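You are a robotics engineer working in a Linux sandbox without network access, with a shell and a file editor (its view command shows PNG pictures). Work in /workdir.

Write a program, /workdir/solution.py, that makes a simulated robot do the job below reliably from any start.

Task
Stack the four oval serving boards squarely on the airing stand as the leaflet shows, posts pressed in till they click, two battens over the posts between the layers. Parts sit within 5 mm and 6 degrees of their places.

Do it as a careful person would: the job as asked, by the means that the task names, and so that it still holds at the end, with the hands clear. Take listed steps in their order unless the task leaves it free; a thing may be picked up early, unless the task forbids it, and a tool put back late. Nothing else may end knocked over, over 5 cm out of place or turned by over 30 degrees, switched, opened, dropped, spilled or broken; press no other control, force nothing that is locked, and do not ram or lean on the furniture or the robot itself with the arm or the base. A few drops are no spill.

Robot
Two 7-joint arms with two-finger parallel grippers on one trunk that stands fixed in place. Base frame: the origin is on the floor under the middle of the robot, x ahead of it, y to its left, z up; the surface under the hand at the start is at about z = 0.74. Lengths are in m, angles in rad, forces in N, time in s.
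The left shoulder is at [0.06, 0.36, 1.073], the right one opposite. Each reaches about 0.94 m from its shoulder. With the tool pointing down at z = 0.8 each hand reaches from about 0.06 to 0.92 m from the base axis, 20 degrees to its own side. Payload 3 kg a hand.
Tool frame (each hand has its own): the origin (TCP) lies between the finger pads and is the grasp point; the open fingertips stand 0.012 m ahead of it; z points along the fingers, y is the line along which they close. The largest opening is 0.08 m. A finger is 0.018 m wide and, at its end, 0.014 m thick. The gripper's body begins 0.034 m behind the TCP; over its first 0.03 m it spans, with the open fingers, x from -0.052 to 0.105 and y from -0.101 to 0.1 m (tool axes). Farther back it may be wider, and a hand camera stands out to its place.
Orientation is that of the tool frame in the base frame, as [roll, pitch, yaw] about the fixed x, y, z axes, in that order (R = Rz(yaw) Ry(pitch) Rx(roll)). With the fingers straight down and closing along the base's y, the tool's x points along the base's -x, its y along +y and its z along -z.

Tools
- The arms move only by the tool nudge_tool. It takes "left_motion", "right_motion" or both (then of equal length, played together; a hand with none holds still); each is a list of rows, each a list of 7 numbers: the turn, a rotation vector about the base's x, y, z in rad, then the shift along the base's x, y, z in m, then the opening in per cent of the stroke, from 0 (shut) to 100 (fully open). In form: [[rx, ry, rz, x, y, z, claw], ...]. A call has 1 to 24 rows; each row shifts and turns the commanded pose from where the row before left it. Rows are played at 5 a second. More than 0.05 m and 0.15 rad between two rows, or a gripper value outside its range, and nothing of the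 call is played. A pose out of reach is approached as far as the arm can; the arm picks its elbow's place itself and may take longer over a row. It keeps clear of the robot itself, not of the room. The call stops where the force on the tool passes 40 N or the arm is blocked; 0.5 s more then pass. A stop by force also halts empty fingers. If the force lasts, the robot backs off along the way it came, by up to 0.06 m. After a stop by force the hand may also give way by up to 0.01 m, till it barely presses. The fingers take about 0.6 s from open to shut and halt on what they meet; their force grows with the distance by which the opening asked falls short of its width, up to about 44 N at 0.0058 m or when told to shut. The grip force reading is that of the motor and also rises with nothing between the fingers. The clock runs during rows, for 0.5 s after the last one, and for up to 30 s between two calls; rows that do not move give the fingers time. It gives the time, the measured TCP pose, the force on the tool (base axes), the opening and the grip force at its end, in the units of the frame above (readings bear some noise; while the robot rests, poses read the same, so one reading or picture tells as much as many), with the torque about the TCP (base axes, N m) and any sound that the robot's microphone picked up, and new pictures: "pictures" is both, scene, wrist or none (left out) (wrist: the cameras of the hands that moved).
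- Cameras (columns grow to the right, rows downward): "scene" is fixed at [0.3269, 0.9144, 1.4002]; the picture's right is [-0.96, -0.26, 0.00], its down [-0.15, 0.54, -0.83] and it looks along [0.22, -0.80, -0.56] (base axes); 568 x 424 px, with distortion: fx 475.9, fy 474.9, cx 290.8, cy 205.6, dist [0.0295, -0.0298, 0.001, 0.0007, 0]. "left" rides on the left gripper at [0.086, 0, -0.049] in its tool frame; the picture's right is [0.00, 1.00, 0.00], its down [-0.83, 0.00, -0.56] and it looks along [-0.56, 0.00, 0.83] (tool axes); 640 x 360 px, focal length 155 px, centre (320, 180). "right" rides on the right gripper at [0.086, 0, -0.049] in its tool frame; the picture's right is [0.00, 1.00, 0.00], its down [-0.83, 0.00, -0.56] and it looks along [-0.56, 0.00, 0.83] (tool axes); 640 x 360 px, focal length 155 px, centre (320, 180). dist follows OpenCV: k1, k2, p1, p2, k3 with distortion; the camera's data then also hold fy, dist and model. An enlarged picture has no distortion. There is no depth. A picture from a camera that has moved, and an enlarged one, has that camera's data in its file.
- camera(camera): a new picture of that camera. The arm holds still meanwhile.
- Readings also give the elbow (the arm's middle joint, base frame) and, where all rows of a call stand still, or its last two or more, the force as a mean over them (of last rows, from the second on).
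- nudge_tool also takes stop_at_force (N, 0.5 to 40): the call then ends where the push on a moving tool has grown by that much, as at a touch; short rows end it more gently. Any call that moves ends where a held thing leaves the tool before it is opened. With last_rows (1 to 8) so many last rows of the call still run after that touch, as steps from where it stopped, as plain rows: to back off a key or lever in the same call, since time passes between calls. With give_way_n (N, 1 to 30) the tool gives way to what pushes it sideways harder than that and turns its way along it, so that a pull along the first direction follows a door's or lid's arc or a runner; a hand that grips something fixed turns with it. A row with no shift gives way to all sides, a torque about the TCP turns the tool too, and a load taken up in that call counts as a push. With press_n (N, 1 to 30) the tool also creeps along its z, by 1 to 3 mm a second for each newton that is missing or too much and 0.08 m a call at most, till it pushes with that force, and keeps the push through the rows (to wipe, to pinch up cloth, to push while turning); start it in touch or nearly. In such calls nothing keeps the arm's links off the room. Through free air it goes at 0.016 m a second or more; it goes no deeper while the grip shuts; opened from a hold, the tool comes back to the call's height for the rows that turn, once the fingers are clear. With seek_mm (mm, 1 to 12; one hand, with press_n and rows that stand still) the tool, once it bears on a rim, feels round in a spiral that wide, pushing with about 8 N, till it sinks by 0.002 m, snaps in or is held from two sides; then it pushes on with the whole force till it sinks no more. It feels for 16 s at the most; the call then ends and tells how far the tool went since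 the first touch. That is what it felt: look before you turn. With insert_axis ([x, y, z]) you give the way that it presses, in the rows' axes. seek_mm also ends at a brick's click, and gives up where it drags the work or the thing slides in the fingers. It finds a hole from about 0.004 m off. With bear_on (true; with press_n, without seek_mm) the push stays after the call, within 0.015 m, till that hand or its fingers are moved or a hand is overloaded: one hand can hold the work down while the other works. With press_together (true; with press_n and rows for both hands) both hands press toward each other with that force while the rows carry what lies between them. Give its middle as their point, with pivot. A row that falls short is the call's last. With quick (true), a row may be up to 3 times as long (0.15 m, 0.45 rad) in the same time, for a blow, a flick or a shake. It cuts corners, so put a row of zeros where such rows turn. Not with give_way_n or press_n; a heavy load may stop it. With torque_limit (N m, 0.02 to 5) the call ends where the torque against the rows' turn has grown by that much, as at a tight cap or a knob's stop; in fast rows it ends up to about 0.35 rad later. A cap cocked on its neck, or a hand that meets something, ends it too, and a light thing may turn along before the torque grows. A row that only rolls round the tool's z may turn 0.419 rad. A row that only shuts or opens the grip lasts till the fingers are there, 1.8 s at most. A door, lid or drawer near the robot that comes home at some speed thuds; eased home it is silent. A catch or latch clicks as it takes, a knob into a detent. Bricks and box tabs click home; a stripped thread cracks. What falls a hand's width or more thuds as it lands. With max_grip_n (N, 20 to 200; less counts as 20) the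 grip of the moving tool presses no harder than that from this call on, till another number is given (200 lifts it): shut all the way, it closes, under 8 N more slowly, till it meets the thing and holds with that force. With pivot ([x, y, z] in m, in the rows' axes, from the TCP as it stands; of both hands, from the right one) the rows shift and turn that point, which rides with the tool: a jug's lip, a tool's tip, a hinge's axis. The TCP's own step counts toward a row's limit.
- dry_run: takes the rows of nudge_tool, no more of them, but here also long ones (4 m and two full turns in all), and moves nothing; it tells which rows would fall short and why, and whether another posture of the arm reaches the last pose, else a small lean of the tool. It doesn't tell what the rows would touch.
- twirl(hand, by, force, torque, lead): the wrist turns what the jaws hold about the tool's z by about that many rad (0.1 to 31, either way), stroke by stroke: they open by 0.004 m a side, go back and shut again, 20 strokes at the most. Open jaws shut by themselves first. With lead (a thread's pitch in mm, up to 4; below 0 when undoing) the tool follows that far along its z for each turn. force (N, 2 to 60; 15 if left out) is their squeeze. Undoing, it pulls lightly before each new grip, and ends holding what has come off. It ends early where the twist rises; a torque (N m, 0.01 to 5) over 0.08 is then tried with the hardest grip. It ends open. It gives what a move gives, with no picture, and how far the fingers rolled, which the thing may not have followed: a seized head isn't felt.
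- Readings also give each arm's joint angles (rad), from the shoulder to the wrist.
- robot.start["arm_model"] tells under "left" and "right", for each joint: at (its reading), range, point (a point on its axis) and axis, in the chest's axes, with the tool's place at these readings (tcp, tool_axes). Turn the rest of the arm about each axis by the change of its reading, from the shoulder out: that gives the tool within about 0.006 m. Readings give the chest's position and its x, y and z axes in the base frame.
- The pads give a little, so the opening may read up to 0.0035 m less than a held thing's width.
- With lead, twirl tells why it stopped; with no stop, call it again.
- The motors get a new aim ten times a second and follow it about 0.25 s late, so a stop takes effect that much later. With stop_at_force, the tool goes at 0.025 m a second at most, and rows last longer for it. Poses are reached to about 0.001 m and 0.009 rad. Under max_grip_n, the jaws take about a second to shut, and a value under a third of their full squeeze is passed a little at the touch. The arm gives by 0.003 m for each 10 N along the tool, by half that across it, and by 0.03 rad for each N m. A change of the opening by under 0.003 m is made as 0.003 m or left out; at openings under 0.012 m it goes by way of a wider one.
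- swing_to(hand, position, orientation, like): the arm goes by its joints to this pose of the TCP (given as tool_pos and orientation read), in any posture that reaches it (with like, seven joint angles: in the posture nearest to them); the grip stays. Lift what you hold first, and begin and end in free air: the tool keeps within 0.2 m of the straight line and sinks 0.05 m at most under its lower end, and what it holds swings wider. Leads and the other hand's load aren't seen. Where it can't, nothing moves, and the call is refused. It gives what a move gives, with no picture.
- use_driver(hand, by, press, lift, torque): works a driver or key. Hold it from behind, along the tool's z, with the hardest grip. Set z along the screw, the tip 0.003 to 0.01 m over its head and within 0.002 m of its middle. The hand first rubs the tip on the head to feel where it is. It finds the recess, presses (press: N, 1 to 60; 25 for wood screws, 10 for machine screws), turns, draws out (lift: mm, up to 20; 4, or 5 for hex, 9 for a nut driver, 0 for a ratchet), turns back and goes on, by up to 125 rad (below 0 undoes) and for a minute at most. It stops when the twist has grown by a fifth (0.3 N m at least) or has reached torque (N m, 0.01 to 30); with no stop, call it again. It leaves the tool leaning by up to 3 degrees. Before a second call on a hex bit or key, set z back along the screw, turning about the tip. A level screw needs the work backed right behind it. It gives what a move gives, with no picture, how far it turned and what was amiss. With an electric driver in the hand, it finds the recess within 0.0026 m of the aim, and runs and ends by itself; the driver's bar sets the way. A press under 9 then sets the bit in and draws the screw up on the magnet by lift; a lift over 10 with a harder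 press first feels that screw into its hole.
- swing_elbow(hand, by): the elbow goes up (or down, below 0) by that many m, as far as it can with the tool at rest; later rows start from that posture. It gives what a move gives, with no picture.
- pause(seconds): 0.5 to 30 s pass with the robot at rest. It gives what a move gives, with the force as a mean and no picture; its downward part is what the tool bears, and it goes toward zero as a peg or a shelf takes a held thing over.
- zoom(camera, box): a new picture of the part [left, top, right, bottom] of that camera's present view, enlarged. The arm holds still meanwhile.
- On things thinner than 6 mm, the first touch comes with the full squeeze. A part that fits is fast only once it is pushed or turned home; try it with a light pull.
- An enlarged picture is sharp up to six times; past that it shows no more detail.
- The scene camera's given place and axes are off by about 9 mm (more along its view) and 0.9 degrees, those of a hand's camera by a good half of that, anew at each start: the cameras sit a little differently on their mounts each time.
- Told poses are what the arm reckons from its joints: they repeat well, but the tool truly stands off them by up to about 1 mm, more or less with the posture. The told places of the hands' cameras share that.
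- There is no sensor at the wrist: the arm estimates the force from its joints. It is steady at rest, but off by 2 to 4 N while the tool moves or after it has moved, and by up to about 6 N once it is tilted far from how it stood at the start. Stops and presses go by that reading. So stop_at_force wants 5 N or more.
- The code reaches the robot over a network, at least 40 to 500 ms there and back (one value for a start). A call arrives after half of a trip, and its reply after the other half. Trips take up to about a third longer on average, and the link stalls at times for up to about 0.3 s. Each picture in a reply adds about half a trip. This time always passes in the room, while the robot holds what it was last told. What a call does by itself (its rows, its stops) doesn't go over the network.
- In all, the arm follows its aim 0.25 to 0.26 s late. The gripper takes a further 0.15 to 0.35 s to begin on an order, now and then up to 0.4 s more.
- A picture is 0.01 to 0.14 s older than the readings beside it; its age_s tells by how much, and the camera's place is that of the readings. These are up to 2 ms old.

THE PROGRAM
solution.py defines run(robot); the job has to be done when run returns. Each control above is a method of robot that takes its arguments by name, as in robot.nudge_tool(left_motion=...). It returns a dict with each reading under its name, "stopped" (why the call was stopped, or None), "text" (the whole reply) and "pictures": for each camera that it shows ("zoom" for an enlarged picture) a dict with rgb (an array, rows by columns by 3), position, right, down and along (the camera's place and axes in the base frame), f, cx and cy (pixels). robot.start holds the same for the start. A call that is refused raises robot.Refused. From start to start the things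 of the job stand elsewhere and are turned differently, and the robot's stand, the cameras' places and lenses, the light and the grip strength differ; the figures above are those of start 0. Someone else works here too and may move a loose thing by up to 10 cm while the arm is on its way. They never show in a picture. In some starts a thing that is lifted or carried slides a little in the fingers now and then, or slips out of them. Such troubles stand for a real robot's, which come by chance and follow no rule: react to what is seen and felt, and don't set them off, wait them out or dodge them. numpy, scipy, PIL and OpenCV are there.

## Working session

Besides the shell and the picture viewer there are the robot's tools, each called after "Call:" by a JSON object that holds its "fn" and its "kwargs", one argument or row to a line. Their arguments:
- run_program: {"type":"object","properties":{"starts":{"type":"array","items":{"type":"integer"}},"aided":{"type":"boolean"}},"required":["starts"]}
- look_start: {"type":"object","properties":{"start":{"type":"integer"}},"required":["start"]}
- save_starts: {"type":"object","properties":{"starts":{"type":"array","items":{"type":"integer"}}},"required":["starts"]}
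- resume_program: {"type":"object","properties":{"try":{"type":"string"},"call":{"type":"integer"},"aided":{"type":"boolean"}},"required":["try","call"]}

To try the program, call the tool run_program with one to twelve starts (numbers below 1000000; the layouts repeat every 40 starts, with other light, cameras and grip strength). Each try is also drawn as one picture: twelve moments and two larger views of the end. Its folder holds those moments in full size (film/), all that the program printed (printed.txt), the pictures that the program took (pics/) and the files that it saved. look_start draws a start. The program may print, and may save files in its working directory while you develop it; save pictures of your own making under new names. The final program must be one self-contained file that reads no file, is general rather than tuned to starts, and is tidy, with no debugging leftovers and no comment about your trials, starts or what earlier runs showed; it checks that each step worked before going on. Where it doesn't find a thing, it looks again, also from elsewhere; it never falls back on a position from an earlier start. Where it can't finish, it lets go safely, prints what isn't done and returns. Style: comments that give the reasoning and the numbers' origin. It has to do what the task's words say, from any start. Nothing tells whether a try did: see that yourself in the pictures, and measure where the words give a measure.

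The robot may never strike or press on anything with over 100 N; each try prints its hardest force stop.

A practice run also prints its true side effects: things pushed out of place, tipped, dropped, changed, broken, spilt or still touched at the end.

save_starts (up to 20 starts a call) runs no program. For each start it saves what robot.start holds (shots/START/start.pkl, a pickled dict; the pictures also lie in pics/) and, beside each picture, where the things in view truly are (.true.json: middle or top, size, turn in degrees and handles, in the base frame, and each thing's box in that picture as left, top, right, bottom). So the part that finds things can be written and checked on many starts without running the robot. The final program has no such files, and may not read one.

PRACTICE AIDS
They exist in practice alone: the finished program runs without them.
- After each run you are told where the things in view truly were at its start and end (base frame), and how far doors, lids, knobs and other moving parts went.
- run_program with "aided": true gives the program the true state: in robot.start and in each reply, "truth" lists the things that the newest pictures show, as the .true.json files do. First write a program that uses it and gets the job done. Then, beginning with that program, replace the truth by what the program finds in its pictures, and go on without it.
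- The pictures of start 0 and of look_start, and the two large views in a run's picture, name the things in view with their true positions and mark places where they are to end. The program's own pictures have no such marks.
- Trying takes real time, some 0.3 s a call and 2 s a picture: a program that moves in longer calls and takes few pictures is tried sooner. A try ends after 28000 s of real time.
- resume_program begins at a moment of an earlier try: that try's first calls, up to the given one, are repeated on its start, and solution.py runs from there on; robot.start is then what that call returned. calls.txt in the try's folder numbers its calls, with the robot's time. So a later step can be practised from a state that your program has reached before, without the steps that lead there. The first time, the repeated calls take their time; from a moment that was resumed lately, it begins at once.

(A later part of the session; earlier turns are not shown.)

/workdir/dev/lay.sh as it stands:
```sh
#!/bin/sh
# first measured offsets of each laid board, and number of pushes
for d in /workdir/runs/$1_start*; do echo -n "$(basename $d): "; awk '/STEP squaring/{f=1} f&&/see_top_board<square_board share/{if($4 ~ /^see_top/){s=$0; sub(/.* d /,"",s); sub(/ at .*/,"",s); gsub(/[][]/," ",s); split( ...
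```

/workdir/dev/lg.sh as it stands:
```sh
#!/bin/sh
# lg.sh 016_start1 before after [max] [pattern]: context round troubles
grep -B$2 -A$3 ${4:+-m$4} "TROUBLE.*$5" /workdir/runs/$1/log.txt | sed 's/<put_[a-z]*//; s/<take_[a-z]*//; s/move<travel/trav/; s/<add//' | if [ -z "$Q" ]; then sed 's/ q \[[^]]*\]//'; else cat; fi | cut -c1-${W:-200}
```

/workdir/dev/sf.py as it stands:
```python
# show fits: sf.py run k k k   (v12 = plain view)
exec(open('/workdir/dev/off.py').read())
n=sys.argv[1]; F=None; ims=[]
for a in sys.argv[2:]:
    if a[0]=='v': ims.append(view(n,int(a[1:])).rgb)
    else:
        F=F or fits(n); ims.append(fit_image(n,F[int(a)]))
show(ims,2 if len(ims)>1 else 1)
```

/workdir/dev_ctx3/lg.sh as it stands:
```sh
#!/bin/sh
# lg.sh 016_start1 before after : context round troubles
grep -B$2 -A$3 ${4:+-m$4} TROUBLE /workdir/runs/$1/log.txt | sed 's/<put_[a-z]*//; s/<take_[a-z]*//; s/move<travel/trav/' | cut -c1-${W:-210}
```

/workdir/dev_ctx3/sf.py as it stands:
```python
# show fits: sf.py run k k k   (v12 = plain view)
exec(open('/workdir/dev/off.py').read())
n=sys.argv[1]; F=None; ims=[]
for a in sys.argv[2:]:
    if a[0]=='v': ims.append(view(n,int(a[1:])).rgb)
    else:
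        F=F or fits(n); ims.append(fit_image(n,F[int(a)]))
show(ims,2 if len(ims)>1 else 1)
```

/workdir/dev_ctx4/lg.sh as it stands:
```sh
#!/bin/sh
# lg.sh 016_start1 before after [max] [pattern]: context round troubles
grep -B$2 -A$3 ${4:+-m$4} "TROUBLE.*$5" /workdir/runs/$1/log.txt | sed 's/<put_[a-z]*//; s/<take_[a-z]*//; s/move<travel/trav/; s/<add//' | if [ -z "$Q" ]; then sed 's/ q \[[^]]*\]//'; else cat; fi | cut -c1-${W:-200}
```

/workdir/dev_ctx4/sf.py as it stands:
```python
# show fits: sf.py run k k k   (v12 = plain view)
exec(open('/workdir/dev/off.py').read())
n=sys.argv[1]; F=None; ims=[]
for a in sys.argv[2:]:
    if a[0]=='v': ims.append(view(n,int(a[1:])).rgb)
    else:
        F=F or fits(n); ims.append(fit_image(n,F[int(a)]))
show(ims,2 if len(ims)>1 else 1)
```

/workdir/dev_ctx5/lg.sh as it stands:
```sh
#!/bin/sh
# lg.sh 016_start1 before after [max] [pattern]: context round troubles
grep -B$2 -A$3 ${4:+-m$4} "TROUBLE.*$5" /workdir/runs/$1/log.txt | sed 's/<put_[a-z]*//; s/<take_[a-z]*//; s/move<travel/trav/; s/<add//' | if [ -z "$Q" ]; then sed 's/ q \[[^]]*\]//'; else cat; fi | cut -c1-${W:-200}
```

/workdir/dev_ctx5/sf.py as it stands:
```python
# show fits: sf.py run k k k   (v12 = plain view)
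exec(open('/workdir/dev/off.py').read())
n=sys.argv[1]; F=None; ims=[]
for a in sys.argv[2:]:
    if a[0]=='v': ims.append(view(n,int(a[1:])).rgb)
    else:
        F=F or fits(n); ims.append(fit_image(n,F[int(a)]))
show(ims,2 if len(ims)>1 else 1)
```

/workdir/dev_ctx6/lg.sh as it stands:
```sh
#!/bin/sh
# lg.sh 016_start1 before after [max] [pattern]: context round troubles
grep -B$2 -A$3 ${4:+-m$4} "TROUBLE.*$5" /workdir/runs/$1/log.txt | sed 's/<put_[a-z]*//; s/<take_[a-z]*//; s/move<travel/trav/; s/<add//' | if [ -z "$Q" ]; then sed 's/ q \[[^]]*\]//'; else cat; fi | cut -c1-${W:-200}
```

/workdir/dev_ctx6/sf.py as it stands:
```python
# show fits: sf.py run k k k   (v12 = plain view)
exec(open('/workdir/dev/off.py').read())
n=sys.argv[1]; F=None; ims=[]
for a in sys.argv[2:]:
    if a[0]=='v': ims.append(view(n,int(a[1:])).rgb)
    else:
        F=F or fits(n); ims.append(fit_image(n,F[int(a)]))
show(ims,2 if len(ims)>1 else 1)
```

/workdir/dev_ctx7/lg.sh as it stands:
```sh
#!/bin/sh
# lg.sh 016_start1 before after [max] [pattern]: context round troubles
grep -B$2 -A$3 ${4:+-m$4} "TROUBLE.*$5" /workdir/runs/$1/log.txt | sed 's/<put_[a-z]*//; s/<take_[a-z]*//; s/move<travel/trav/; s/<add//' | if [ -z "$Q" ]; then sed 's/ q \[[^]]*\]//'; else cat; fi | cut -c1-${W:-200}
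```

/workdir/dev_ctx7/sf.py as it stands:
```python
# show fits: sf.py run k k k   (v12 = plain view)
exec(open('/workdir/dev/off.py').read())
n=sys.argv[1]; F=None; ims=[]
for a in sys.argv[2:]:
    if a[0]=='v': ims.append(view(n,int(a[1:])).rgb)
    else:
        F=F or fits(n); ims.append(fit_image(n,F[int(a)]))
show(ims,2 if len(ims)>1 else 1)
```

Call:
{"fn": "run_program", "kwargs": {
  "starts": [86,63,69,71,91,52,53,54,55,56,57,58]
}}

```text
start 86: the program ran to its end; ended at 1017 s after 474 calls; force stops 0; side effects: none; picture: runs/031_start86/film.png
truly, at the start (base frame, m): airing stand middle [0.611, 0.168, 0.761], turned -85.0 degrees; oval serving board middle [0.499, 0.507, 0.832], turned -103.0 degrees; spacer batten middle [0.441, -0.122, 0.75], turned 165.0 degrees; spacer batten middle [0.524, -0.119, 0.75], turned 7.0 degrees; oval serving board middle [0.556, 0.493, 0.832], turned -103.0 degrees; spacer batten middle [0.615, -0.135, 0.75], turned -167.0 degrees; spacer batten middle [0.681, -0.158, 0.75], turned 180.0 degrees; oval serving board middle [0.612, 0.48, 0.832], turned -103.0 degrees; spacer batten middle [0.746, -0.2, 0.75], turned -177.0 degrees; spacer batten middle [0.802, -0.158, 0.75], turned 179.0 degrees; oval serving board middle [0.669, 0.466, 0.832], turned -103.0 degrees; corner post middle [0.786, 0.245, 0.826], turned 90.0 degrees; corner post middle [0.786, 0.195, 0.826], turned 90.0 degrees; corner post middle [0.786, 0.145, 0.826], turned 90.0 degrees; corner post middle [0.785, 0.095, 0.826], turned 90.0 degrees; post holder middle [0.786, 0.17, 0.751], turned -90.0 degrees
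truly, at the end (base frame, m): airing stand middle [0.611, 0.168, 0.761], turned -85.0 degrees; oval serving board middle [0.611, 0.169, 0.791], turned 95.0 degrees; spacer batten middle [0.603, 0.253, 0.81], turned 95.0 degrees; spacer batten middle [0.619, 0.084, 0.81], turned -85.0 degrees; oval serving board middle [0.611, 0.166, 0.829], turned 96.0 degrees; spacer batten middle [0.605, 0.253, 0.848], turned 95.0 degrees; spacer batten middle [0.618, 0.082, 0.848], turned 95.0 degrees; oval serving board middle [0.61, 0.167, 0.867], turned 95.0 degrees; spacer batten middle [0.603, 0.252, 0.886], turned -85.0 degrees; spacer batten middle [0.618, 0.083, 0.886], turned 95.0 degrees; oval serving board middle [0.611, 0.167, 0.905], turned 94.0 degrees; corner post middle [0.518, 0.245, 0.847], turned 91.0 degrees; corner post middle [0.532, 0.076, 0.847], turned 74.0 degrees; corner post middle [0.69, 0.26, 0.847], turned 96.0 degrees; corner post middle [0.705, 0.09, 0.847], turned 82.0 degrees; glass tube middle [0.595, -0.405, 0.818], turned 90.0 degrees

start 63: the program ran to its end; ended at 1082 s after 555 calls; force stops 0; side effects: none; picture: runs/031_start63/film.png
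truly, at the start (base frame, m): airing stand middle [0.561, 0.126, 0.761], turned -90.0 degrees; oval serving board middle [0.468, 0.467, 0.832], turned -107.0 degrees; spacer batten middle [0.427, -0.119, 0.75], turned 162.0 degrees; spacer batten middle [0.535, -0.112, 0.75], turned 174.0 degrees; oval serving board middle [0.524, 0.451, 0.832], turned -107.0 degrees; spacer batten middle [0.624, -0.161, 0.75], turned -175.0 degrees; spacer batten middle [0.692, -0.154, 0.75], turned 177.0 degrees; oval serving board middle [0.579, 0.434, 0.832], turned -107.0 degrees; spacer batten middle [0.751, -0.169, 0.75], turned -179.0 degrees; spacer batten middle [0.795, -0.181, 0.75], turned -180.0 degrees; oval serving board middle [0.635, 0.417, 0.832], turned -107.0 degrees; corner post middle [0.743, 0.205, 0.826], turned 96.0 degrees; corner post middle [0.748, 0.155, 0.826], turned 96.0 degrees; corner post middle [0.753, 0.105, 0.826], turned 96.0 degrees; corner post middle [0.758, 0.055, 0.826], turned 96.0 degrees; glass tube middle [0.595, -0.405, 0.818], turned 90.0 degrees
truly, at the end (base frame, m): airing stand middle [0.561, 0.125, 0.761], turned -90.0 degrees; oval serving board middle [0.561, 0.127, 0.791], turned 90.0 degrees; spacer batten middle [0.56, 0.211, 0.81], turned 91.0 degrees; spacer batten middle [0.563, 0.039, 0.886], turned -90.0 degrees; oval serving board middle [0.562, 0.124, 0.829], turned 93.0 degrees; spacer batten middle [0.563, 0.041, 0.81], turned 90.0 degrees; spacer batten middle [0.561, 0.211, 0.848], turned -90.0 degrees; oval serving board middle [0.56, 0.124, 0.867], turned 89.0 degrees; spacer batten middle [0.562, 0.041, 0.848], turned -90.0 degrees; spacer batten middle [0.56, 0.21, 0.886], turned 90.0 degrees; oval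 serving board middle [0.563, 0.125, 0.905], turned 90.0 degrees; corner post middle [0.475, 0.21, 0.847], turned 88.0 degrees; corner post middle [0.475, 0.04, 0.847], turned 71.0 degrees; corner post middle [0.648, 0.21, 0.847], turned 94.0 degrees; corner post middle [0.648, 0.04, 0.847], turned 98.0 degrees; glass tube middle [0.595, -0.405, 0.818], turned 90.0 degrees
batten 6: no batten was found

start 69: the program ran to its end; ended at 1118 s after 486 calls; force stops 0; side effects: none; picture: runs/031_start69/film.png
truly, at the start (base frame, m): airing stand middle [0.613, 0.135, 0.761], turned -88.0 degrees; oval serving board middle [0.557, 0.458, 0.832], turned -100.0 degrees; spacer batten middle [0.49, -0.143, 0.75], turned 177.0 degrees; spacer batten middle [0.55, -0.209, 0.75], turned 176.0 degrees; oval serving board middle [0.614, 0.448, 0.832], turned -100.0 degrees; spacer batten middle [0.623, -0.141, 0.75], turned -177.0 degrees; spacer batten middle [0.681, -0.18, 0.75], turned -175.0 degrees; oval serving board middle [0.671, 0.438, 0.832], turned -100.0 degrees; spacer batten middle [0.743, -0.115, 0.75], turned 177.0 degrees; spacer batten middle [0.796, -0.17, 0.75], turned -180.0 degrees; oval serving board middle [0.728, 0.428, 0.832], turned -100.0 degrees; corner post middle [0.772, 0.225, 0.826], turned 88.0 degrees; corner post middle [0.771, 0.175, 0.826], turned 88.0 degrees; corner post middle [0.769, 0.125, 0.826], turned 88.0 degrees; corner post middle [0.768, 0.075, 0.826], turned 88.0 degrees; post holder middle [0.77, 0.15, 0.751], turned -92.0 degrees
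truly, at the end (base frame, m): airing stand middle [0.612, 0.136, 0.761], turned -87.0 degrees; oval serving board middle [0.611, 0.134, 0.791], turned 92.0 degrees; spacer batten middle [0.61, 0.221, 0.81], turned -87.0 degrees; spacer batten middle [0.617, 0.051, 0.81], turned 93.0 degrees; oval serving board middle [0.614, 0.134, 0.829], turned 93.0 degrees; spacer batten middle [0.609, 0.221, 0.848], turned -87.0 degrees; spacer batten middle [0.617, 0.051, 0.848], turned 93.0 degrees; oval serving board middle [0.613, 0.134, 0.867], turned 92.0 degrees; spacer batten middle [0.609, 0.22, 0.886], turned -88.0 degrees; spacer batten middle [0.616, 0.051, 0.886], turned -88.0 degrees; oval serving board middle [0.612, 0.135, 0.905], turned 92.0 degrees; corner post middle [0.522, 0.217, 0.847], turned 88.0 degrees; corner post middle [0.53, 0.047, 0.847], turned 72.0 degrees; corner post middle [0.695, 0.224, 0.847], turned 93.0 degrees; corner post middle [0.703, 0.054, 0.847], turned 80.0 degrees; glass tube middle [0.595, -0.405, 0.818], turned 90.0 degrees
batten 4: a batten is no longer where it was

start 71: the program ran to its end; ended at 902 s after 470 calls; force stops 0; side effects: none; picture: runs/031_start71/film.png
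truly, at the start (base frame, m): airing stand middle [0.609, 0.175, 0.761], turned -85.0 degrees; oval serving board middle [0.522, 0.471, 0.832], turned -75.0 degrees; spacer batten middle [0.39, -0.07, 0.75], turned 148.0 degrees; spacer batten middle [0.531, -0.088, 0.75], turned -157.0 degrees; oval serving board middle [0.578, 0.486, 0.832], turned -75.0 degrees; spacer batten middle [0.622, -0.1, 0.75], turned 179.0 degrees; spacer batten middle [0.672, -0.123, 0.75], turned -177.0 degrees; oval serving board middle [0.634, 0.501, 0.832], turned -75.0 degrees; spacer batten middle [0.731, -0.099, 0.75], turned -176.0 degrees; spacer batten middle [0.795, -0.16, 0.75], turned 179.0 degrees; oval serving board middle [0.69, 0.515, 0.832], turned -75.0 degrees; corner post middle [0.771, 0.257, 0.826], turned 94.0 degrees; corner post middle [0.775, 0.207, 0.826], turned 94.0 degrees; corner post middle [0.779, 0.157, 0.826], turned 94.0 degrees; corner post middle [0.782, 0.107, 0.826], turned 94.0 degrees; glass tube middle [0.595, -0.355, 0.818], turned 90.0 degrees
truly, at the end (base frame, m): airing stand middle [0.609, 0.175, 0.761], turned -85.0 degrees; oval serving board middle [0.61, 0.173, 0.791], turned 94.0 degrees; spacer batten middle [0.601, 0.259, 0.81], turned 95.0 degrees; spacer batten middle [0.617, 0.09, 0.81], turned -85.0 degrees; oval serving board middle [0.609, 0.173, 0.829], turned 94.0 degrees; spacer batten middle [0.602, 0.259, 0.848], turned 95.0 degrees; spacer batten middle [0.616, 0.09, 0.848], turned 95.0 degrees; oval serving board middle [0.609, 0.173, 0.867], turned 94.0 degrees; spacer batten middle [0.601, 0.259, 0.886], turned 95.0 degrees; spacer batten middle [0.616, 0.089, 0.886], turned 95.0 degrees; oval serving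 board middle [0.61, 0.174, 0.905], turned 94.0 degrees; corner post middle [0.515, 0.252, 0.847], turned 93.0 degrees; corner post middle [0.531, 0.082, 0.847], turned 75.0 degrees; corner post middle [0.688, 0.267, 0.847], turned 98.0 degrees; corner post middle [0.703, 0.098, 0.847], turned 83.0 degrees; tube rail middle [0.529, -0.62, 0.747], turned -89.0 degrees
batten 3: a batten is no longer where it was

start 91: the program ran to its end; ended at 1110 s after 518 calls; force stops 0; side effects: none; picture: runs/031_start91/film.png
truly, at the start (base frame, m): airing stand middle [0.641, 0.127, 0.761], turned -94.0 degrees; oval serving board middle [0.56, 0.47, 0.832], turned -104.0 degrees; spacer batten middle [0.527, -0.113, 0.75], turned 176.0 degrees; spacer batten middle [0.601, -0.182, 0.75], turned -180.0 degrees; oval serving board middle [0.616, 0.456, 0.832], turned -104.0 degrees; spacer batten middle [0.676, -0.153, 0.75], turned -172.0 degrees; spacer batten middle [0.732, -0.17, 0.75], turned 180.0 degrees; oval serving board middle [0.672, 0.442, 0.832], turned -104.0 degrees; spacer batten middle [0.788, -0.141, 0.75], turned -176.0 degrees; spacer batten middle [0.839, -0.164, 0.75], turned 180.0 degrees; oval serving board middle [0.729, 0.428, 0.832], turned -104.0 degrees; corner post middle [0.837, 0.203, 0.826], turned 87.0 degrees; corner post middle [0.834, 0.153, 0.826], turned 87.0 degrees; corner post middle [0.832, 0.103, 0.826], turned 87.0 degrees; corner post middle [0.83, 0.053, 0.826], turned 87.0 degrees; glass tube middle [0.645, -0.405, 0.818], turned 90.0 degrees
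truly, at the end (base frame, m): airing stand middle [0.641, 0.127, 0.761], turned -94.0 degrees; oval serving board middle [0.639, 0.127, 0.791], turned 85.0 degrees; spacer batten middle [0.646, 0.212, 0.81], turned -93.0 degrees; spacer batten middle [0.637, 0.043, 0.81], turned 86.0 degrees; oval serving board middle [0.64, 0.129, 0.829], turned 86.0 degrees; spacer batten middle [0.646, 0.212, 0.848], turned 86.0 degrees; spacer batten middle [0.636, 0.042, 0.848], turned 86.0 degrees; oval serving board middle [0.639, 0.127, 0.867], turned 84.0 degrees; spacer batten middle [0.646, 0.213, 0.886], turned -93.0 degrees; spacer batten middle [0.636, 0.043, 0.886], turned 86.0 degrees; oval serving board middle [0.642, 0.126, 0.905], turned 85.0 degrees; corner post middle [0.56, 0.217, 0.847], turned 89.0 degrees; corner post middle [0.549, 0.047, 0.847], turned 72.0 degrees; corner post middle [0.732, 0.206, 0.847], turned 92.0 degrees; corner post middle [0.722, 0.037, 0.847], turned 78.0 degrees; brass knob middle [0.564, -0.435, 0.752], turned 90.0 degrees
batten 3: a batten is no longer where it was

start 52: the program ran to its end; ended at 1240 s after 530 calls; force stops 0; side effects: none; picture: runs/031_start52/film.png
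truly, at the start (base frame, m): airing stand middle [0.593, 0.101, 0.761], turned -111.0 degrees; oval serving board middle [0.644, 0.496, 0.832], turned -91.0 degrees; spacer batten middle [0.393, -0.154, 0.75], turned 165.0 degrees; spacer batten middle [0.532, -0.201, 0.75], turned -174.0 degrees; oval serving board middle [0.702, 0.495, 0.832], turned -91.0 degrees; spacer batten middle [0.622, -0.19, 0.75], turned 173.0 degrees; spacer batten middle [0.693, -0.173, 0.75], turned -180.0 degrees; oval serving board middle [0.76, 0.494, 0.832], turned -91.0 degrees; spacer batten middle [0.739, -0.17, 0.75], turned -180.0 degrees; spacer batten middle [0.783, -0.158, 0.75], turned 180.0 degrees; oval serving board middle [0.818, 0.493, 0.832], turned -91.0 degrees; corner post middle [0.777, 0.19, 0.826], turned 90.0 degrees; corner post middle [0.776, 0.14, 0.826], turned 90.0 degrees; corner post middle [0.776, 0.09, 0.826], turned 90.0 degrees; corner post middle [0.776, 0.04, 0.826], turned 90.0 degrees; glass tube middle [0.651, -0.405, 0.818], turned 90.0 degrees
truly, at the end (base frame, m): airing stand middle [0.592, 0.101, 0.761], turned -110.0 degrees; oval serving board middle [0.591, 0.101, 0.791], turned 68.0 degrees; spacer batten middle [0.622, 0.181, 0.81], turned -111.0 degrees; spacer batten middle [0.562, 0.022, 0.81], turned -110.0 degrees; oval serving board middle [0.592, 0.102, 0.829], turned 69.0 degrees; spacer batten middle [0.621, 0.182, 0.848], turned -111.0 degrees; spacer batten middle [0.562, 0.022, 0.848], turned -111.0 degrees; oval serving board middle [0.593, 0.1, 0.867], turned 69.0 degrees; spacer batten middle [0.621, 0.182, 0.886], turned -111.0 degrees; spacer batten middle [0.563, 0.022, 0.886], turned -111.0 degrees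; oval serving board middle [0.592, 0.101, 0.905], turned 68.0 degrees; corner post middle [0.541, 0.211, 0.847], turned 88.0 degrees; corner post middle [0.481, 0.052, 0.847], turned 69.0 degrees; corner post middle [0.703, 0.151, 0.847], turned 87.0 degrees; corner post middle [0.643, -0.009, 0.847], turned 87.0 degrees; glass tube middle [0.595, -0.405, 0.818], turned 90.0 degrees
post 2: a post has slid in the fingers
batten 2: the hand met something on the way down

start 53: the program ran to its end; ended at 1063 s after 619 calls; force stops 0; side effects: bs post1 on the floor; picture: runs/031_start53/film.png
truly, at the start (base frame, m): airing stand middle [0.654, 0.051, 0.761], turned -88.0 degrees; oval serving board middle [0.57, 0.396, 0.832], turned -92.0 degrees; spacer batten middle [0.535, -0.283, 0.75], turned 157.0 degrees; spacer batten middle [0.631, -0.202, 0.75], turned -179.0 degrees; oval serving board middle [0.628, 0.394, 0.832], turned -92.0 degrees; spacer batten middle [0.686, -0.295, 0.75], turned -180.0 degrees; spacer batten middle [0.732, -0.27, 0.75], turned 180.0 degrees; oval serving board middle [0.686, 0.392, 0.832], turned -92.0 degrees; spacer batten middle [0.777, -0.231, 0.75], turned 177.0 degrees; spacer batten middle [0.843, -0.259, 0.75], turned -174.0 degrees; oval serving board middle [0.744, 0.39, 0.832], turned -92.0 degrees; corner post middle [0.813, 0.15, 0.826], turned 90.0 degrees; corner post middle [0.813, 0.1, 0.826], turned 90.0 degrees; corner post middle [0.812, 0.05, 0.826], turned 90.0 degrees; corner post middle [0.812, 0.0, 0.826], turned 90.0 degrees; glass tube middle [0.645, -0.505, 0.818], turned 90.0 degrees
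truly, at the end (base frame, m): airing stand middle [0.651, 0.053, 0.761], turned -88.0 degrees; oval serving board middle [0.57, 0.396, 0.832], turned -92.0 degrees; spacer batten middle [0.535, -0.283, 0.75], turned 157.0 degrees; spacer batten middle [0.631, -0.202, 0.75], turned -179.0 degrees; oval serving board middle [0.628, 0.394, 0.832], turned -92.0 degrees; spacer batten middle [0.686, -0.295, 0.75], turned -180.0 degrees; spacer batten middle [0.732, -0.27, 0.75], turned 180.0 degrees; oval serving board middle [0.686, 0.392, 0.832], turned -92.0 degrees; spacer batten middle [0.777, -0.231, 0.75], turned 177.0 degrees; spacer batten middle [0.843, -0.259, 0.75], turned -174.0 degrees; oval serving board middle [0.744, 0.39, 0.832], turned -92.0 degrees; corner post middle [0.561, 0.134, 0.847], turned 80.0 degrees; corner post middle [0.568, -0.035, 0.847], turned 67.0 degrees; corner post middle [0.734, 0.142, 0.847], turned 102.0 degrees; pouring button middle [0.379, 0.685, 0.751], turned -90.0 degrees; tea leaf basket middle [0.489, 0.705, 0.781], turned 90.0 degrees
post 2: the left arm was stopped on its way
post 4: no post was found
post 4: no post was found
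post 4: no post was found
post 4: no post was found
post 4: no post was found
post 4: no post was found
post 4: no post was found
post 4: no post was found
Not done: post 4, finding the battens, board 1, squaring board 1, batten 1, seating batten 1, batten 2, seating batten 2, board 2, squaring board 2, batten 3, seating batten 3, batten 4, seating batten 4, board 3, squaring board 3, batten 5, seating batten 5, batten 6, seating batten 6, board 4, squaring board 4

start 54: the program ran to its end; ended at 1190 s after 529 calls; force stops 0; side effects: none; picture: runs/031_start54/film.png
truly, at the start (base frame, m): airing stand middle [0.604, 0.2, 0.761], turned -89.0 degrees; oval serving board middle [0.486, 0.62, 0.832], turned -117.0 degrees; spacer batten middle [0.398, -0.023, 0.75], turned 175.0 degrees; spacer batten middle [0.56, -0.113, 0.75], turned -172.0 degrees; oval serving board middle [0.538, 0.594, 0.832], turned -117.0 degrees; spacer batten middle [0.621, -0.075, 0.75], turned 178.0 degrees; spacer batten middle [0.694, -0.083, 0.75], turned 179.0 degrees; oval serving board middle [0.59, 0.568, 0.832], turned -117.0 degrees; spacer batten middle [0.739, -0.07, 0.75], turned -180.0 degrees; spacer batten middle [0.796, -0.07, 0.75], turned -180.0 degrees; oval serving board middle [0.642, 0.543, 0.832], turned -117.0 degrees; corner post middle [0.786, 0.232, 0.826], turned 88.0 degrees; corner post middle [0.784, 0.182, 0.826], turned 88.0 degrees; corner post middle [0.782, 0.132, 0.826], turned 88.0 degrees; corner post middle [0.781, 0.082, 0.826], turned 88.0 degrees; glass tube middle [0.595, -0.305, 0.818], turned 90.0 degrees
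truly, at the end (base frame, m): airing stand middle [0.604, 0.201, 0.761], turned -89.0 degrees; oval serving board middle [0.605, 0.201, 0.791], turned 90.0 degrees; spacer batten middle [0.604, 0.285, 0.81], turned -89.0 degrees; spacer batten middle [0.606, 0.116, 0.81], turned 91.0 degrees; oval serving board middle [0.604, 0.2, 0.829], turned 89.0 degrees; spacer batten middle [0.603, 0.286, 0.848], turned 91.0 degrees; spacer batten middle [0.606, 0.116, 0.848], turned 91.0 degrees; oval serving board middle [0.605, 0.199, 0.867], turned 90.0 degrees; spacer batten middle [0.603, 0.285, 0.886], turned 91.0 degrees; spacer batten middle [0.606, 0.116, 0.886], turned -89.0 degrees; oval serving board middle [0.603, 0.199, 0.905], turned 90.0 degrees; corner post middle [0.516, 0.284, 0.847], turned 96.0 degrees; corner post middle [0.519, 0.114, 0.847], turned 77.0 degrees; corner post middle [0.689, 0.287, 0.847], turned 99.0 degrees; corner post middle [0.692, 0.117, 0.847], turned 84.0 degrees; board holder middle [0.568, 0.579, 0.777], turned -117.0 degrees
post 1: the socket is not to be seen
batten 3: the left arm was stopped on its way

start 55: the program ran to its end; ended at 902 s after 446 calls; force stops 0; side effects: none; picture: runs/031_start55/film.png
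truly, at the start (base frame, m): airing stand middle [0.585, 0.097, 0.761], turned -65.0 degrees; oval serving board middle [0.507, 0.453, 0.832], turned -95.0 degrees; spacer batten middle [0.507, -0.268, 0.75], turned 174.0 degrees; spacer batten middle [0.564, -0.2, 0.75], turned 179.0 degrees; oval serving board middle [0.564, 0.448, 0.832], turned -95.0 degrees; spacer batten middle [0.627, -0.214, 0.75], turned 176.0 degrees; spacer batten middle [0.688, -0.246, 0.75], turned -176.0 degrees; oval serving board middle [0.622, 0.442, 0.832], turned -95.0 degrees; spacer batten middle [0.74, -0.207, 0.75], turned -179.0 degrees; spacer batten middle [0.79, -0.155, 0.75], turned 1.0 degrees; oval serving board middle [0.68, 0.437, 0.832], turned -95.0 degrees; corner post middle [0.772, 0.162, 0.826], turned 91.0 degrees; corner post middle [0.773, 0.112, 0.826], turned 91.0 degrees; corner post middle [0.774, 0.062, 0.826], turned 91.0 degrees; corner post middle [0.774, 0.012, 0.826], turned 91.0 degrees; glass tube middle [0.595, -0.455, 0.818], turned 90.0 degrees
truly, at the end (base frame, m): airing stand middle [0.585, 0.097, 0.761], turned -64.0 degrees; oval serving board middle [0.584, 0.096, 0.791], turned 118.0 degrees; spacer batten middle [0.547, 0.173, 0.81], turned -64.0 degrees; spacer batten middle [0.623, 0.021, 0.81], turned 116.0 degrees; oval serving board middle [0.584, 0.098, 0.829], turned 117.0 degrees; spacer batten middle [0.549, 0.174, 0.848], turned 116.0 degrees; spacer batten middle [0.621, 0.02, 0.848], turned 116.0 degrees; oval serving board middle [0.584, 0.098, 0.867], turned 116.0 degrees; spacer batten middle [0.549, 0.174, 0.886], turned 116.0 degrees; spacer batten middle [0.622, 0.02, 0.886], turned -64.0 degrees; oval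 serving board middle [0.584, 0.098, 0.905], turned 117.0 degrees; corner post middle [0.47, 0.136, 0.847], turned 77.0 degrees; corner post middle [0.544, -0.017, 0.847], turned 67.0 degrees; corner post middle [0.626, 0.211, 0.847], turned 106.0 degrees; corner post middle [0.7, 0.058, 0.847], turned 95.0 degrees; glass tube middle [0.595, -0.455, 0.818], turned 90.0 degrees
batten 4: the right arm was stopped on its way

start 56: the program ran to its end; ended at 1004 s after 454 calls; force stops 0; side effects: none; picture: runs/031_start56/film.png
truly, at the start (base frame, m): airing stand middle [0.604, 0.107, 0.761], turned -85.0 degrees; oval serving board middle [0.651, 0.424, 0.832], turned -83.0 degrees; spacer batten middle [0.478, -0.141, 0.75], turned 165.0 degrees; spacer batten middle [0.557, -0.135, 0.75], turned -179.0 degrees; oval serving board middle [0.709, 0.431, 0.832], turned -83.0 degrees; spacer batten middle [0.618, -0.138, 0.75], turned 5.0 degrees; spacer batten middle [0.684, -0.154, 0.75], turned 178.0 degrees; oval serving board middle [0.766, 0.438, 0.832], turned -83.0 degrees; spacer batten middle [0.749, -0.163, 0.75], turned -180.0 degrees; spacer batten middle [0.796, -0.17, 0.75], turned -180.0 degrees; oval serving board middle [0.824, 0.445, 0.832], turned -83.0 degrees; corner post middle [0.78, 0.201, 0.826], turned 90.0 degrees; corner post middle [0.78, 0.151, 0.826], turned 90.0 degrees; corner post middle [0.78, 0.101, 0.826], turned 90.0 degrees; corner post middle [0.78, 0.051, 0.826], turned 90.0 degrees; glass tube middle [0.595, -0.405, 0.818], turned 90.0 degrees
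truly, at the end (base frame, m): airing stand middle [0.604, 0.107, 0.761], turned -84.0 degrees; oval serving board middle [0.605, 0.106, 0.791], turned 95.0 degrees; spacer batten middle [0.596, 0.191, 0.81], turned -84.0 degrees; spacer batten middle [0.613, 0.023, 0.81], turned -84.0 degrees; oval serving board middle [0.606, 0.107, 0.829], turned 95.0 degrees; spacer batten middle [0.613, 0.023, 0.886], turned -84.0 degrees; spacer batten middle [0.595, 0.192, 0.848], turned -84.0 degrees; oval serving board middle [0.604, 0.106, 0.867], turned 95.0 degrees; spacer batten middle [0.613, 0.023, 0.848], turned 96.0 degrees; spacer batten middle [0.596, 0.192, 0.886], turned -84.0 degrees; oval serving board middle [0.605, 0.106, 0.905], turned 95.0 degrees; corner post middle [0.509, 0.183, 0.847], turned 84.0 degrees; corner post middle [0.526, 0.014, 0.847], turned 68.0 degrees; corner post middle [0.682, 0.2, 0.847], turned 91.0 degrees; corner post middle [0.698, 0.031, 0.847], turned 93.0 degrees; glass tube middle [0.595, -0.405, 0.818], turned 90.0 degrees

start 57: the program ran to its end; ended at 895 s after 470 calls; force stops 0; side effects: none; picture: runs/031_start57/film.png
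truly, at the start (base frame, m): airing stand middle [0.571, 0.104, 0.761], turned -89.0 degrees; oval serving board middle [0.445, 0.55, 0.832], turned -117.0 degrees; spacer batten middle [0.43, -0.188, 0.75], turned -169.0 degrees; spacer batten middle [0.543, -0.143, 0.75], turned -166.0 degrees; oval serving board middle [0.497, 0.524, 0.832], turned -117.0 degrees; spacer batten middle [0.633, -0.213, 0.75], turned -179.0 degrees; spacer batten middle [0.69, -0.189, 0.75], turned -180.0 degrees; oval serving board middle [0.549, 0.499, 0.832], turned -117.0 degrees; spacer batten middle [0.739, -0.151, 0.75], turned -176.0 degrees; spacer batten middle [0.8, -0.168, 0.75], turned 178.0 degrees; oval serving board middle [0.601, 0.473, 0.832], turned -117.0 degrees; corner post middle [0.803, 0.322, 0.826], turned 69.0 degrees; corner post middle [0.785, 0.275, 0.826], turned 69.0 degrees; corner post middle [0.767, 0.228, 0.826], turned 69.0 degrees; corner post middle [0.749, 0.182, 0.826], turned 69.0 degrees; glass tube middle [0.595, -0.405, 0.818], turned 90.0 degrees
truly, at the end (base frame, m): airing stand middle [0.572, 0.102, 0.761], turned -88.0 degrees; oval serving board middle [0.572, 0.102, 0.791], turned 90.0 degrees; spacer batten middle [0.57, 0.187, 0.81], turned 92.0 degrees; spacer batten middle [0.576, 0.017, 0.81], turned -88.0 degrees; oval serving board middle [0.572, 0.102, 0.829], turned 91.0 degrees; spacer batten middle [0.57, 0.188, 0.848], turned 92.0 degrees; spacer batten middle [0.576, 0.018, 0.848], turned 92.0 degrees; oval serving board middle [0.574, 0.101, 0.867], turned 92.0 degrees; spacer batten middle [0.57, 0.187, 0.886], turned -88.0 degrees; spacer batten middle [0.574, 0.017, 0.886], turned 92.0 degrees; oval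 serving board middle [0.573, 0.102, 0.905], turned 91.0 degrees; corner post middle [0.483, 0.184, 0.847], turned 61.0 degrees; corner post middle [0.488, 0.014, 0.847], turned 34.0 degrees; corner post middle [0.656, 0.19, 0.847], turned 67.0 degrees; corner post middle [0.661, 0.02, 0.847], turned 73.0 degrees; board holder middle [0.522, 0.512, 0.777], turned -116.0 degrees

start 58: the program ran to its end; ended at 508 s after 262 calls; force stops 0; side effects: none; picture: runs/031_start58/film.png
truly, at the start (base frame, m): airing stand middle [0.64, 0.093, 0.761], turned -67.0 degrees; oval serving board middle [0.579, 0.46, 0.832], turned -95.0 degrees; spacer batten middle [0.454, -0.116, 0.75], turned 176.0 degrees; spacer batten middle [0.553, -0.205, 0.75], turned -153.0 degrees; oval serving board middle [0.637, 0.455, 0.832], turned -95.0 degrees; spacer batten middle [0.659, -0.18, 0.75], turned 1.0 degrees; spacer batten middle [0.711, -0.173, 0.75], turned 179.0 degrees; oval serving board middle [0.694, 0.45, 0.832], turned -95.0 degrees; spacer batten middle [0.792, -0.202, 0.75], turned -172.0 degrees; spacer batten middle [0.851, -0.244, 0.75], turned 179.0 degrees; oval serving board middle [0.752, 0.444, 0.832], turned -95.0 degrees; corner post middle [0.837, 0.201, 0.826], turned 91.0 degrees; corner post middle [0.837, 0.151, 0.826], turned 91.0 degrees; corner post middle [0.838, 0.101, 0.826], turned 91.0 degrees; corner post middle [0.839, 0.051, 0.826], turned 91.0 degrees; glass tube middle [0.645, -0.405, 0.818], turned 90.0 degrees
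truly, at the end (base frame, m): airing stand middle [0.64, 0.093, 0.761], turned -67.0 degrees; oval serving board middle [0.579, 0.46, 0.832], turned -95.0 degrees; spacer batten middle [0.454, -0.116, 0.75], turned 176.0 degrees; spacer batten middle [0.553, -0.205, 0.75], turned -153.0 degrees; oval serving board middle [0.637, 0.455, 0.832], turned -95.0 degrees; spacer batten middle [0.659, -0.18, 0.75], turned 1.0 degrees; spacer batten middle [0.711, -0.173, 0.75], turned 179.0 degrees; oval serving board middle [0.694, 0.45, 0.832], turned -95.0 degrees; spacer batten middle [0.792, -0.202, 0.75], turned -172.0 degrees; spacer batten middle [0.851, -0.244, 0.75], turned 179.0 degrees; oval serving board middle [0.752, 0.444, 0.832], turned -95.0 degrees; corner post middle [0.527, 0.137, 0.847], turned 80.0 degrees; corner post middle [0.594, -0.019, 0.847], turned 70.0 degrees; corner post middle [0.686, 0.205, 0.847], turned 91.0 degrees; corner post middle [0.812, 0.046, 0.825], turned 109.0 degrees; brass knob middle [0.564, -0.435, 0.752], turned 90.0 degrees
post 4: a post has slid in the fingers
post 4: a post is no longer where it was
post 4: a post is no longer where it was
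post 4: a post is no longer where it was
post 4: a post is no longer where it was
post 4: a post is no longer where it was
post 4: a post is no longer where it was
post 4: a post is no longer where it was
Not done: post 4, finding the battens, board 1, squaring board 1, batten 1, seating batten 1, batten 2, seating batten 2, board 2, squaring board 2, batten 3, seating batten 3, batten 4, seating batten 4, board 3, squaring board 3, batten 5, seating batten 5, batten 6, seating batten 6, board 4, squaring board 4
```

```bash
cd /workdir; sh dev/lay.sh 031; W=210 sh dev/lg.sh 031_start53 14 14 1
```

```text
031_start52: (2.1 -1.4 -1.5°) (2.6 -2.1 -0.8°) (1.1 1.8 -1.1°) (2.6 -0.3 -1.°) pushes 6 leant 0
031_start53: pushes 0 leant 0
031_start54: (9.5 0.6 -1.°) (10. 5.5 -2.5°) (9.1 3.8 -0.7°) (2.1 4.1 -1.2°) pushes 8 leant 0
031_start55: (8.2 -1.4 1.5°) (-1. -0.5 1.°) (-1. -0.3 0.4°) (-0.7 -3.5 0.8°) pushes 2 leant 0
031_start56: (1.3 -4.6 -1.2°) (3.2 -2.2 -0.2°) (0.9 -3.6 -0.3°) (2.2 -4.3 -0.7°) pushes 6 leant 0
031_start57: (6.6 -5. -1.7°) (0.2 -3.8 -1.°) (1.8 -2.7 -0.2°) (2. -3.5 -0.4°) pushes 6 leant 0
031_start58: pushes 0 leant 0
031_start63: (26.7 -4.9 0.1°) (27.2 -2.4 0.6°) (14.3 -1.2 -1.2°) (3.6 -3.2 -0.7°) pushes 11 leant 0
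031_start69: (24.5 -2.6 -0.2°) (24.7 -0.7 -0.2°) (3.2 0.5 -0.5°) (3.4 -2.2 -0.8°) pushes 8 leant 0
031_start71: (15.6 0.3 -1.1°) (2.9 1.9 -1.4°) (1.9 -0.5 -0.8°) (2.3 1.9 -0.9°) pushes 4 leant 0
031_start86: (25.3 -4.5 -0.2°) (25. -3.7 -0.8°) (11.6 -2.3 0.1°) (0.3 -2.7 -1.1°) pushes 9 leant 0
031_start91: (14.8 -2. -1.°) (8.3 1.9 -3.6°) (7.5 -1.9 -2.9°) (1.2 0.8 -1.6°) pushes 8 leant 0
80.9 l 6 feel 6 p [0.564, 0.1336, 0.9165] F [-0.3, 0.8, 1.0] op 0.0136 
84.2 l 18 put_post 30 p [0.5647, 0.1328, 0.9066] F [-0.1, 0.5, -3.1] op 0.0136 ['heard: snap', 'stopped in row 14 (left hand): touch']
85.6 l 2 grip<let_go p [0.5634, 0.1334, 0.9076] F [-0.4, 0.5, 0.5] op 0.0394 
86.8 l 3 move p [0.5632, 0.1335, 0.9913] F [-0.1, 1.3, 0.4] op 0.0394 
STEP post 2
89.1 l 8 trav<lift_post p [0.8122, 0.1013, 0.9504] F [-0.3, 0.7, 1.6] op 0.0296 
89.9 l 1 feel<feel_down<lift_post 7 p [0.8123, 0.1011, 0.9499] F [-0.4, 0.8, 1.0] op 0.0296 
   LOOK 19 left lift_post zoom 2.6
   FIT 25 [19] fit_post<lift_post share 0.75 d [ 0.6 -0.   0. ] [ 0.  0. -0.] at [0.8139 0.1001 0.8476] -15.0
92.7 l 9 feel<feel_down<close_on 7 p [0.813, 0.1014, 0.9245] F [-1.4, 1.5, 1.4] op 0.0296 
95.7 l 12 feel<feel_down<close_on 7 p [0.8133, 0.1015, 0.8901] F [-0.9, 1.4, 0.7] op 0.0296 
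97.1 l 2 grip<close_on<lift_post p [0.8133, 0.1015, 0.89] F [-0.8, 1.4, 0.7] op 0.0136 
98.3 l 3 move<lift_post p [0.8131, 0.1013, 0.9157] F [-1.0, 1.4, 0.0] op 0.0136 
101.1 l 12 trav p [0.6055, -0.0184, 1.0911] F [-0.6, 0.6, 0.2] op 0.0 ['heard: thud, thud', 'stopped in row 11 (left hand): the held thing left the tool; the commanded pose is now the measured one']
TROUBLE the left arm was stopped on its way trav
102.1 l 2 grip<recover p [0.6057, -0.0184, 1.0909] F [-0.3, 0.6, 0.2] op 0.0 
102.9 l 1 park<recover p [0.6057, -0.0183, 1.0909] F [-0.2, 0.6, 0.2] op 0.0 ['heard: thud']
105.1 l SWING park<recover p [0.3797, 0.54, 1.1204] miss 0.5 op 0.0 
109.7 l 18 trav<look_round p [0.7587, -0.0066, 1.056] F [-1.8, 0.3, 0.6] op 0.0 
   LOOK 20 left look_round<look_for_posts zoom 1.6
112.2 l 8 trav<look_round p [0.7259, 0.0469, 1.0559] F [-1.4, 0.6, 2.2] op 0.0 
   LOOK 21 left look_round<look_for_posts zoom 1.6
114.8 l 8 trav<look_round p [0.7259, 0.1161, 1.0562] F [-1.0, 0.3, -0.4] op 0.0 
   LOOK 22 left look_round<look_for_posts zoom 1.6
117.5 l 8 trav<look_round p [0.7631, 0.1726, 1.056] F [-2.1, 0.8, 1.4] op 0.0 
   LOOK 23 left look_round<look_for_posts zoom 1.6
   FIT 26 [20, 21, 22, 23] fit_post<post_through<find_rods share 0.59 d [-0.2 -0.4 -1.3] [-0.2 -0.  -0. ] at [ 0.8133 -0.0002  0.8466] 56.1
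   FIT 27 [20, 21, 22, 23] fit_post<post_through<find_rods share 0.51 d [-0.5  0.8 -1.6] [ 0.2 -0.5  0. ] at [0.8135 0.0498 0.8465] -115.6
   FIT 28 [20, 21, 22, 23] fit_post<post_through<find_rods share 0.20 d [-0.1  3.4 -0.4] [ 2.9  1.6 -0. ] at [ 0.9475 -0.0405  0.8561] 120.7
```

```bash
cd /workdir && W=210 sh dev/lg.sh 031_start58 9 26 1
```

```text
STEP post 4
174.9 l 7 trav<lift_post p [0.8364, 0.0493, 0.9481] F [-1.6, -2.3, 0.8] op 0.0295 
175.9 l 1 feel<feel_down<lift_post 7 p [0.8367, 0.0497, 0.9478] F [-1.2, -1.4, 0.9] op 0.0295 
   LOOK 25 left lift_post zoom 2.8
   FIT 32 [25] fit_post<lift_post share 0.76 d [-0.1  0.1  0. ] [ 0.  0. -0.] at [0.8379 0.05   0.8475] -15.0
179.2 l 9 feel<feel_down<close_on 7 p [0.8365, 0.0491, 0.9223] F [-0.7, -1.0, 0.7] op 0.0295 
182.4 l 12 feel<feel_down<close_on 7 p [0.8365, 0.05, 0.888] F [-0.7, -1.4, 1.6] op 0.0295 
184.0 l 2 grip<close_on<lift_post p [0.8365, 0.0501, 0.8879] F [-0.7, -1.3, 1.7] op 0.0137 
185.6 l 3 move<lift_post p [0.8365, 0.0499, 0.9151] F [-1.2, -1.1, 2.5] op 0.0094 
TROUBLE a post has slid in the fingers lift_post
186.9 l 2 grip<recover p [0.8364, 0.05, 0.9151] F [-1.1, -1.1, 3.3] op 0.0094 
188.7 l 15 feel<recover 7 p [0.8372, 0.0494, 0.9183] F [-2.2, -1.2, 4.9] op 0.0 ['stopped in row 5 (left hand): touch']
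190.8 l 2 grip<let_go p [0.837, 0.0494, 0.9184] F [-1.7, -1.3, 0.2] op 0.0259 
192.0 l 2 move<rise p [0.8366, 0.0497, 0.9856] F [-0.3, -0.2, -1.0] op 0.0259 
193.0 l 1 move<rise p [0.8369, 0.0499, 0.9902] F [-1.3, -1.3, -1.3] op 0.0259 
194.4 l 3 park<recover p [0.8227, 0.0561, 1.0906] F [-2.2, -0.4, 0.5] op 0.0259 
198.4 l SWING park<recover p [0.3795, 0.5407, 1.12] miss 0.9 op 0.0259 
202.4 l 16 trav<look_round p [0.7437, 0.0315, 1.0559] F [-0.6, -1.7, 0.3] op 0.0259 
   LOOK 26 left look_round<look_for_posts zoom 1.6
205.5 l 8 trav<look_round p [0.7074, 0.0877, 1.0568] F [-1.3, -2.3, 0.7] op 0.0259 
   LOOK 27 left look_round<look_for_posts zoom 1.6
208.6 l 8 trav<look_round p [0.7083, 0.1556, 1.0575] F [-1.8, -3.2, -0.1] op 0.0259 
   LOOK 28 left look_round<look_for_posts zoom 1.6
211.6 l 8 trav<look_round p [0.7455, 0.2114, 1.0575] F [-3.6, -2.4, 1.3] op 0.0259 
   LOOK 29 left look_round<look_for_posts zoom 1.6
   FIT 33 [26, 27, 28, 29] fit_post<post_through<find_rods share 0.52 d [ 0.5 -1.9 -7.8] [-4.3 -1.1  0. ] at [0.8009 0.041  0.8426] 172.0
   FIT 34 [26, 27, 28, 29] fit_post<post_through<find_rods share 0.22 d [-2.8  1.8  8.5] [ 0.6  2.7 -0. ] at [0.8365 0.0374 0.7924] 168.4
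   FIT 35 [26, 27, 28, 29] fit_post<post_through<find_rods share 0.16 d [-0.4  0.9 -3.6] [ 3.   0.2 -0. ] at [0.9048 0.0262 0.7756] 130.5
   FIT 36 [26, 27, 28, 29] fit_post<post_through<find_rods share 0.29 d [-1.1  3.6 -3.3] [-4.1 -1.3  0. ] at [ 0.7092 -0.076   0.7843] 113.4
   FIT 37 [26, 27, 28, 29] fit_post<post_through<find_rods share 0.30 d [-1.  -3.1  2.4] [0.4 0.4 0. ] at [ 0.7408 -0.1067  0.8944] 114.3
   FIT 38 [26, 27, 28, 29] fit_post<post_through<find_rods share 0.13 d [-2.3  2.7  2. ] [-0.1 -0.1  0. ] at [0.9367 0.0955 0.8734] 99.3
   FIT 39 [26, 27, 28, 29] fit_post<post_through<find_rods share 0.20 d [ 0.6 -1.1 -0.8] [-0.3 -1.2 -0. ] at [ 0.9313 -0.0825  0.8219] 12.7
   FIT 40 [26, 27, 28, 29] fit_post<post_through<find_rods share 0.08 d [1.5 1.5 4.9] [2.2 2.4 0. ] at [ 0.9157 -0.0406  0.8027] 75.2
   FIT 41 [26, 27, 28, 29] fit_post<post_through<find_rods share 0.21 d [-7.3  5.4 -0.7] [-0.2 -1.4 -0. ] at [ 0.9318 -0.0829  0.8211] 12.5
   FIT 42 [26, 27, 28, 29] fit_post<post_through<find_rods share 0.30 d [ 2.7 -0.3 -1.2] [ 2.9 -2.9 -0. ] at [ 0.6587 -0.0328  0.9175] 105.3
   FIT 43 [26, 27, 28, 29] fit_post<post_through<find_rods share 0.17 d [-2.6  2.2 -3.6] [-1.1 -0.5  0. ] at [0.8455 0.039  0.8084] 165.1
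```

```bash
cd /workdir && grep -B4 "no longer" runs/031_start58/log.txt | sed 's/ q \[[^]]*\]//' | cut -c1-170 | head -24; n=$(grep -B1 -m1 "no longer" runs/031_start58/log.txt | head -1 | awk '{print $2}'); python3 dev/sf.py 31.58 33 v26 v29 $n
```

```text
231.5 l 10 move<travel<lift_post p [0.7676, 0.0351, 0.9429] F [-1.6, -1.2, 0.3] op 0.0292 
232.6 l 1 feel<feel_down<lift_post 7 p [0.7678, 0.0354, 0.9428] F [-2.0, -1.6, 1.0] op 0.0292 
   LOOK 34 left lift_post<take_post<add zoom 2.8
   FIT 50 [34] fit_post<lift_post<take_post share 0.19 d [-3.2 -1.4 -0. ] [-0.  0. -0.] at [0.7918 0.042  0.8494] -32.1
TROUBLE a post is no longer where it was lift_post<take_post<add
--
275.2 l 15 move<travel<lift_post p [0.7638, 0.0635, 0.9403] F [-2.4, -1.9, 0.1] op 0.0292 
276.4 l 2 feel<feel_down<lift_post 7 p [0.7639, 0.064, 0.9358] F [-1.9, -2.1, 0.6] op 0.0292 
   LOOK 43 left lift_post<take_post<add zoom 2.6
   FIT 71 [43] fit_post<lift_post<take_post share 0.17 d [-1.5 -1.3 -0. ] [ 0. -0.  0.] at [0.795  0.0399 0.8503] 37.4
TROUBLE a post is no longer where it was lift_post<take_post<add
--
321.2 l 15 move<travel<lift_post p [0.7724, 0.0559, 0.9405] F [-2.3, -2.7, 0.6] op 0.0292 
322.2 l 1 feel<feel_down<lift_post 7 p [0.7724, 0.0565, 0.9378] F [-2.4, -2.3, 0.8] op 0.0292 
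   LOOK 52 left lift_post<take_post<add zoom 2.8
   FIT 89 [52] fit_post<lift_post<take_post share 0.27 d [-8.5 -1.3 -0. ] [-0. -0.  0.] at [0.7913 0.0366 0.8436] 23.4
TROUBLE a post is no longer where it was lift_post<take_post<add
--
365.1 l 15 move<travel<lift_post p [0.7717, 0.0545, 0.9401] F [-3.1, -1.4, 0.0] op 0.0292 
366.3 l 2 feel<feel_down<lift_post 7 p [0.773, 0.0548, 0.9364] F [-4.1, -2.6, -0.6] op 0.0292 
   LOOK 61 left lift_post<take_post<add zoom 2.8
   FIT 109 [61] fit_post<lift_post<take_post share 0.32 d [-4.6  0.5 -0. ] [0. 0. 0.] at [0.7953 0.0389 0.8432] 26.5
TROUBLE a post is no longer where it was lift_post<take_post<add
--
```

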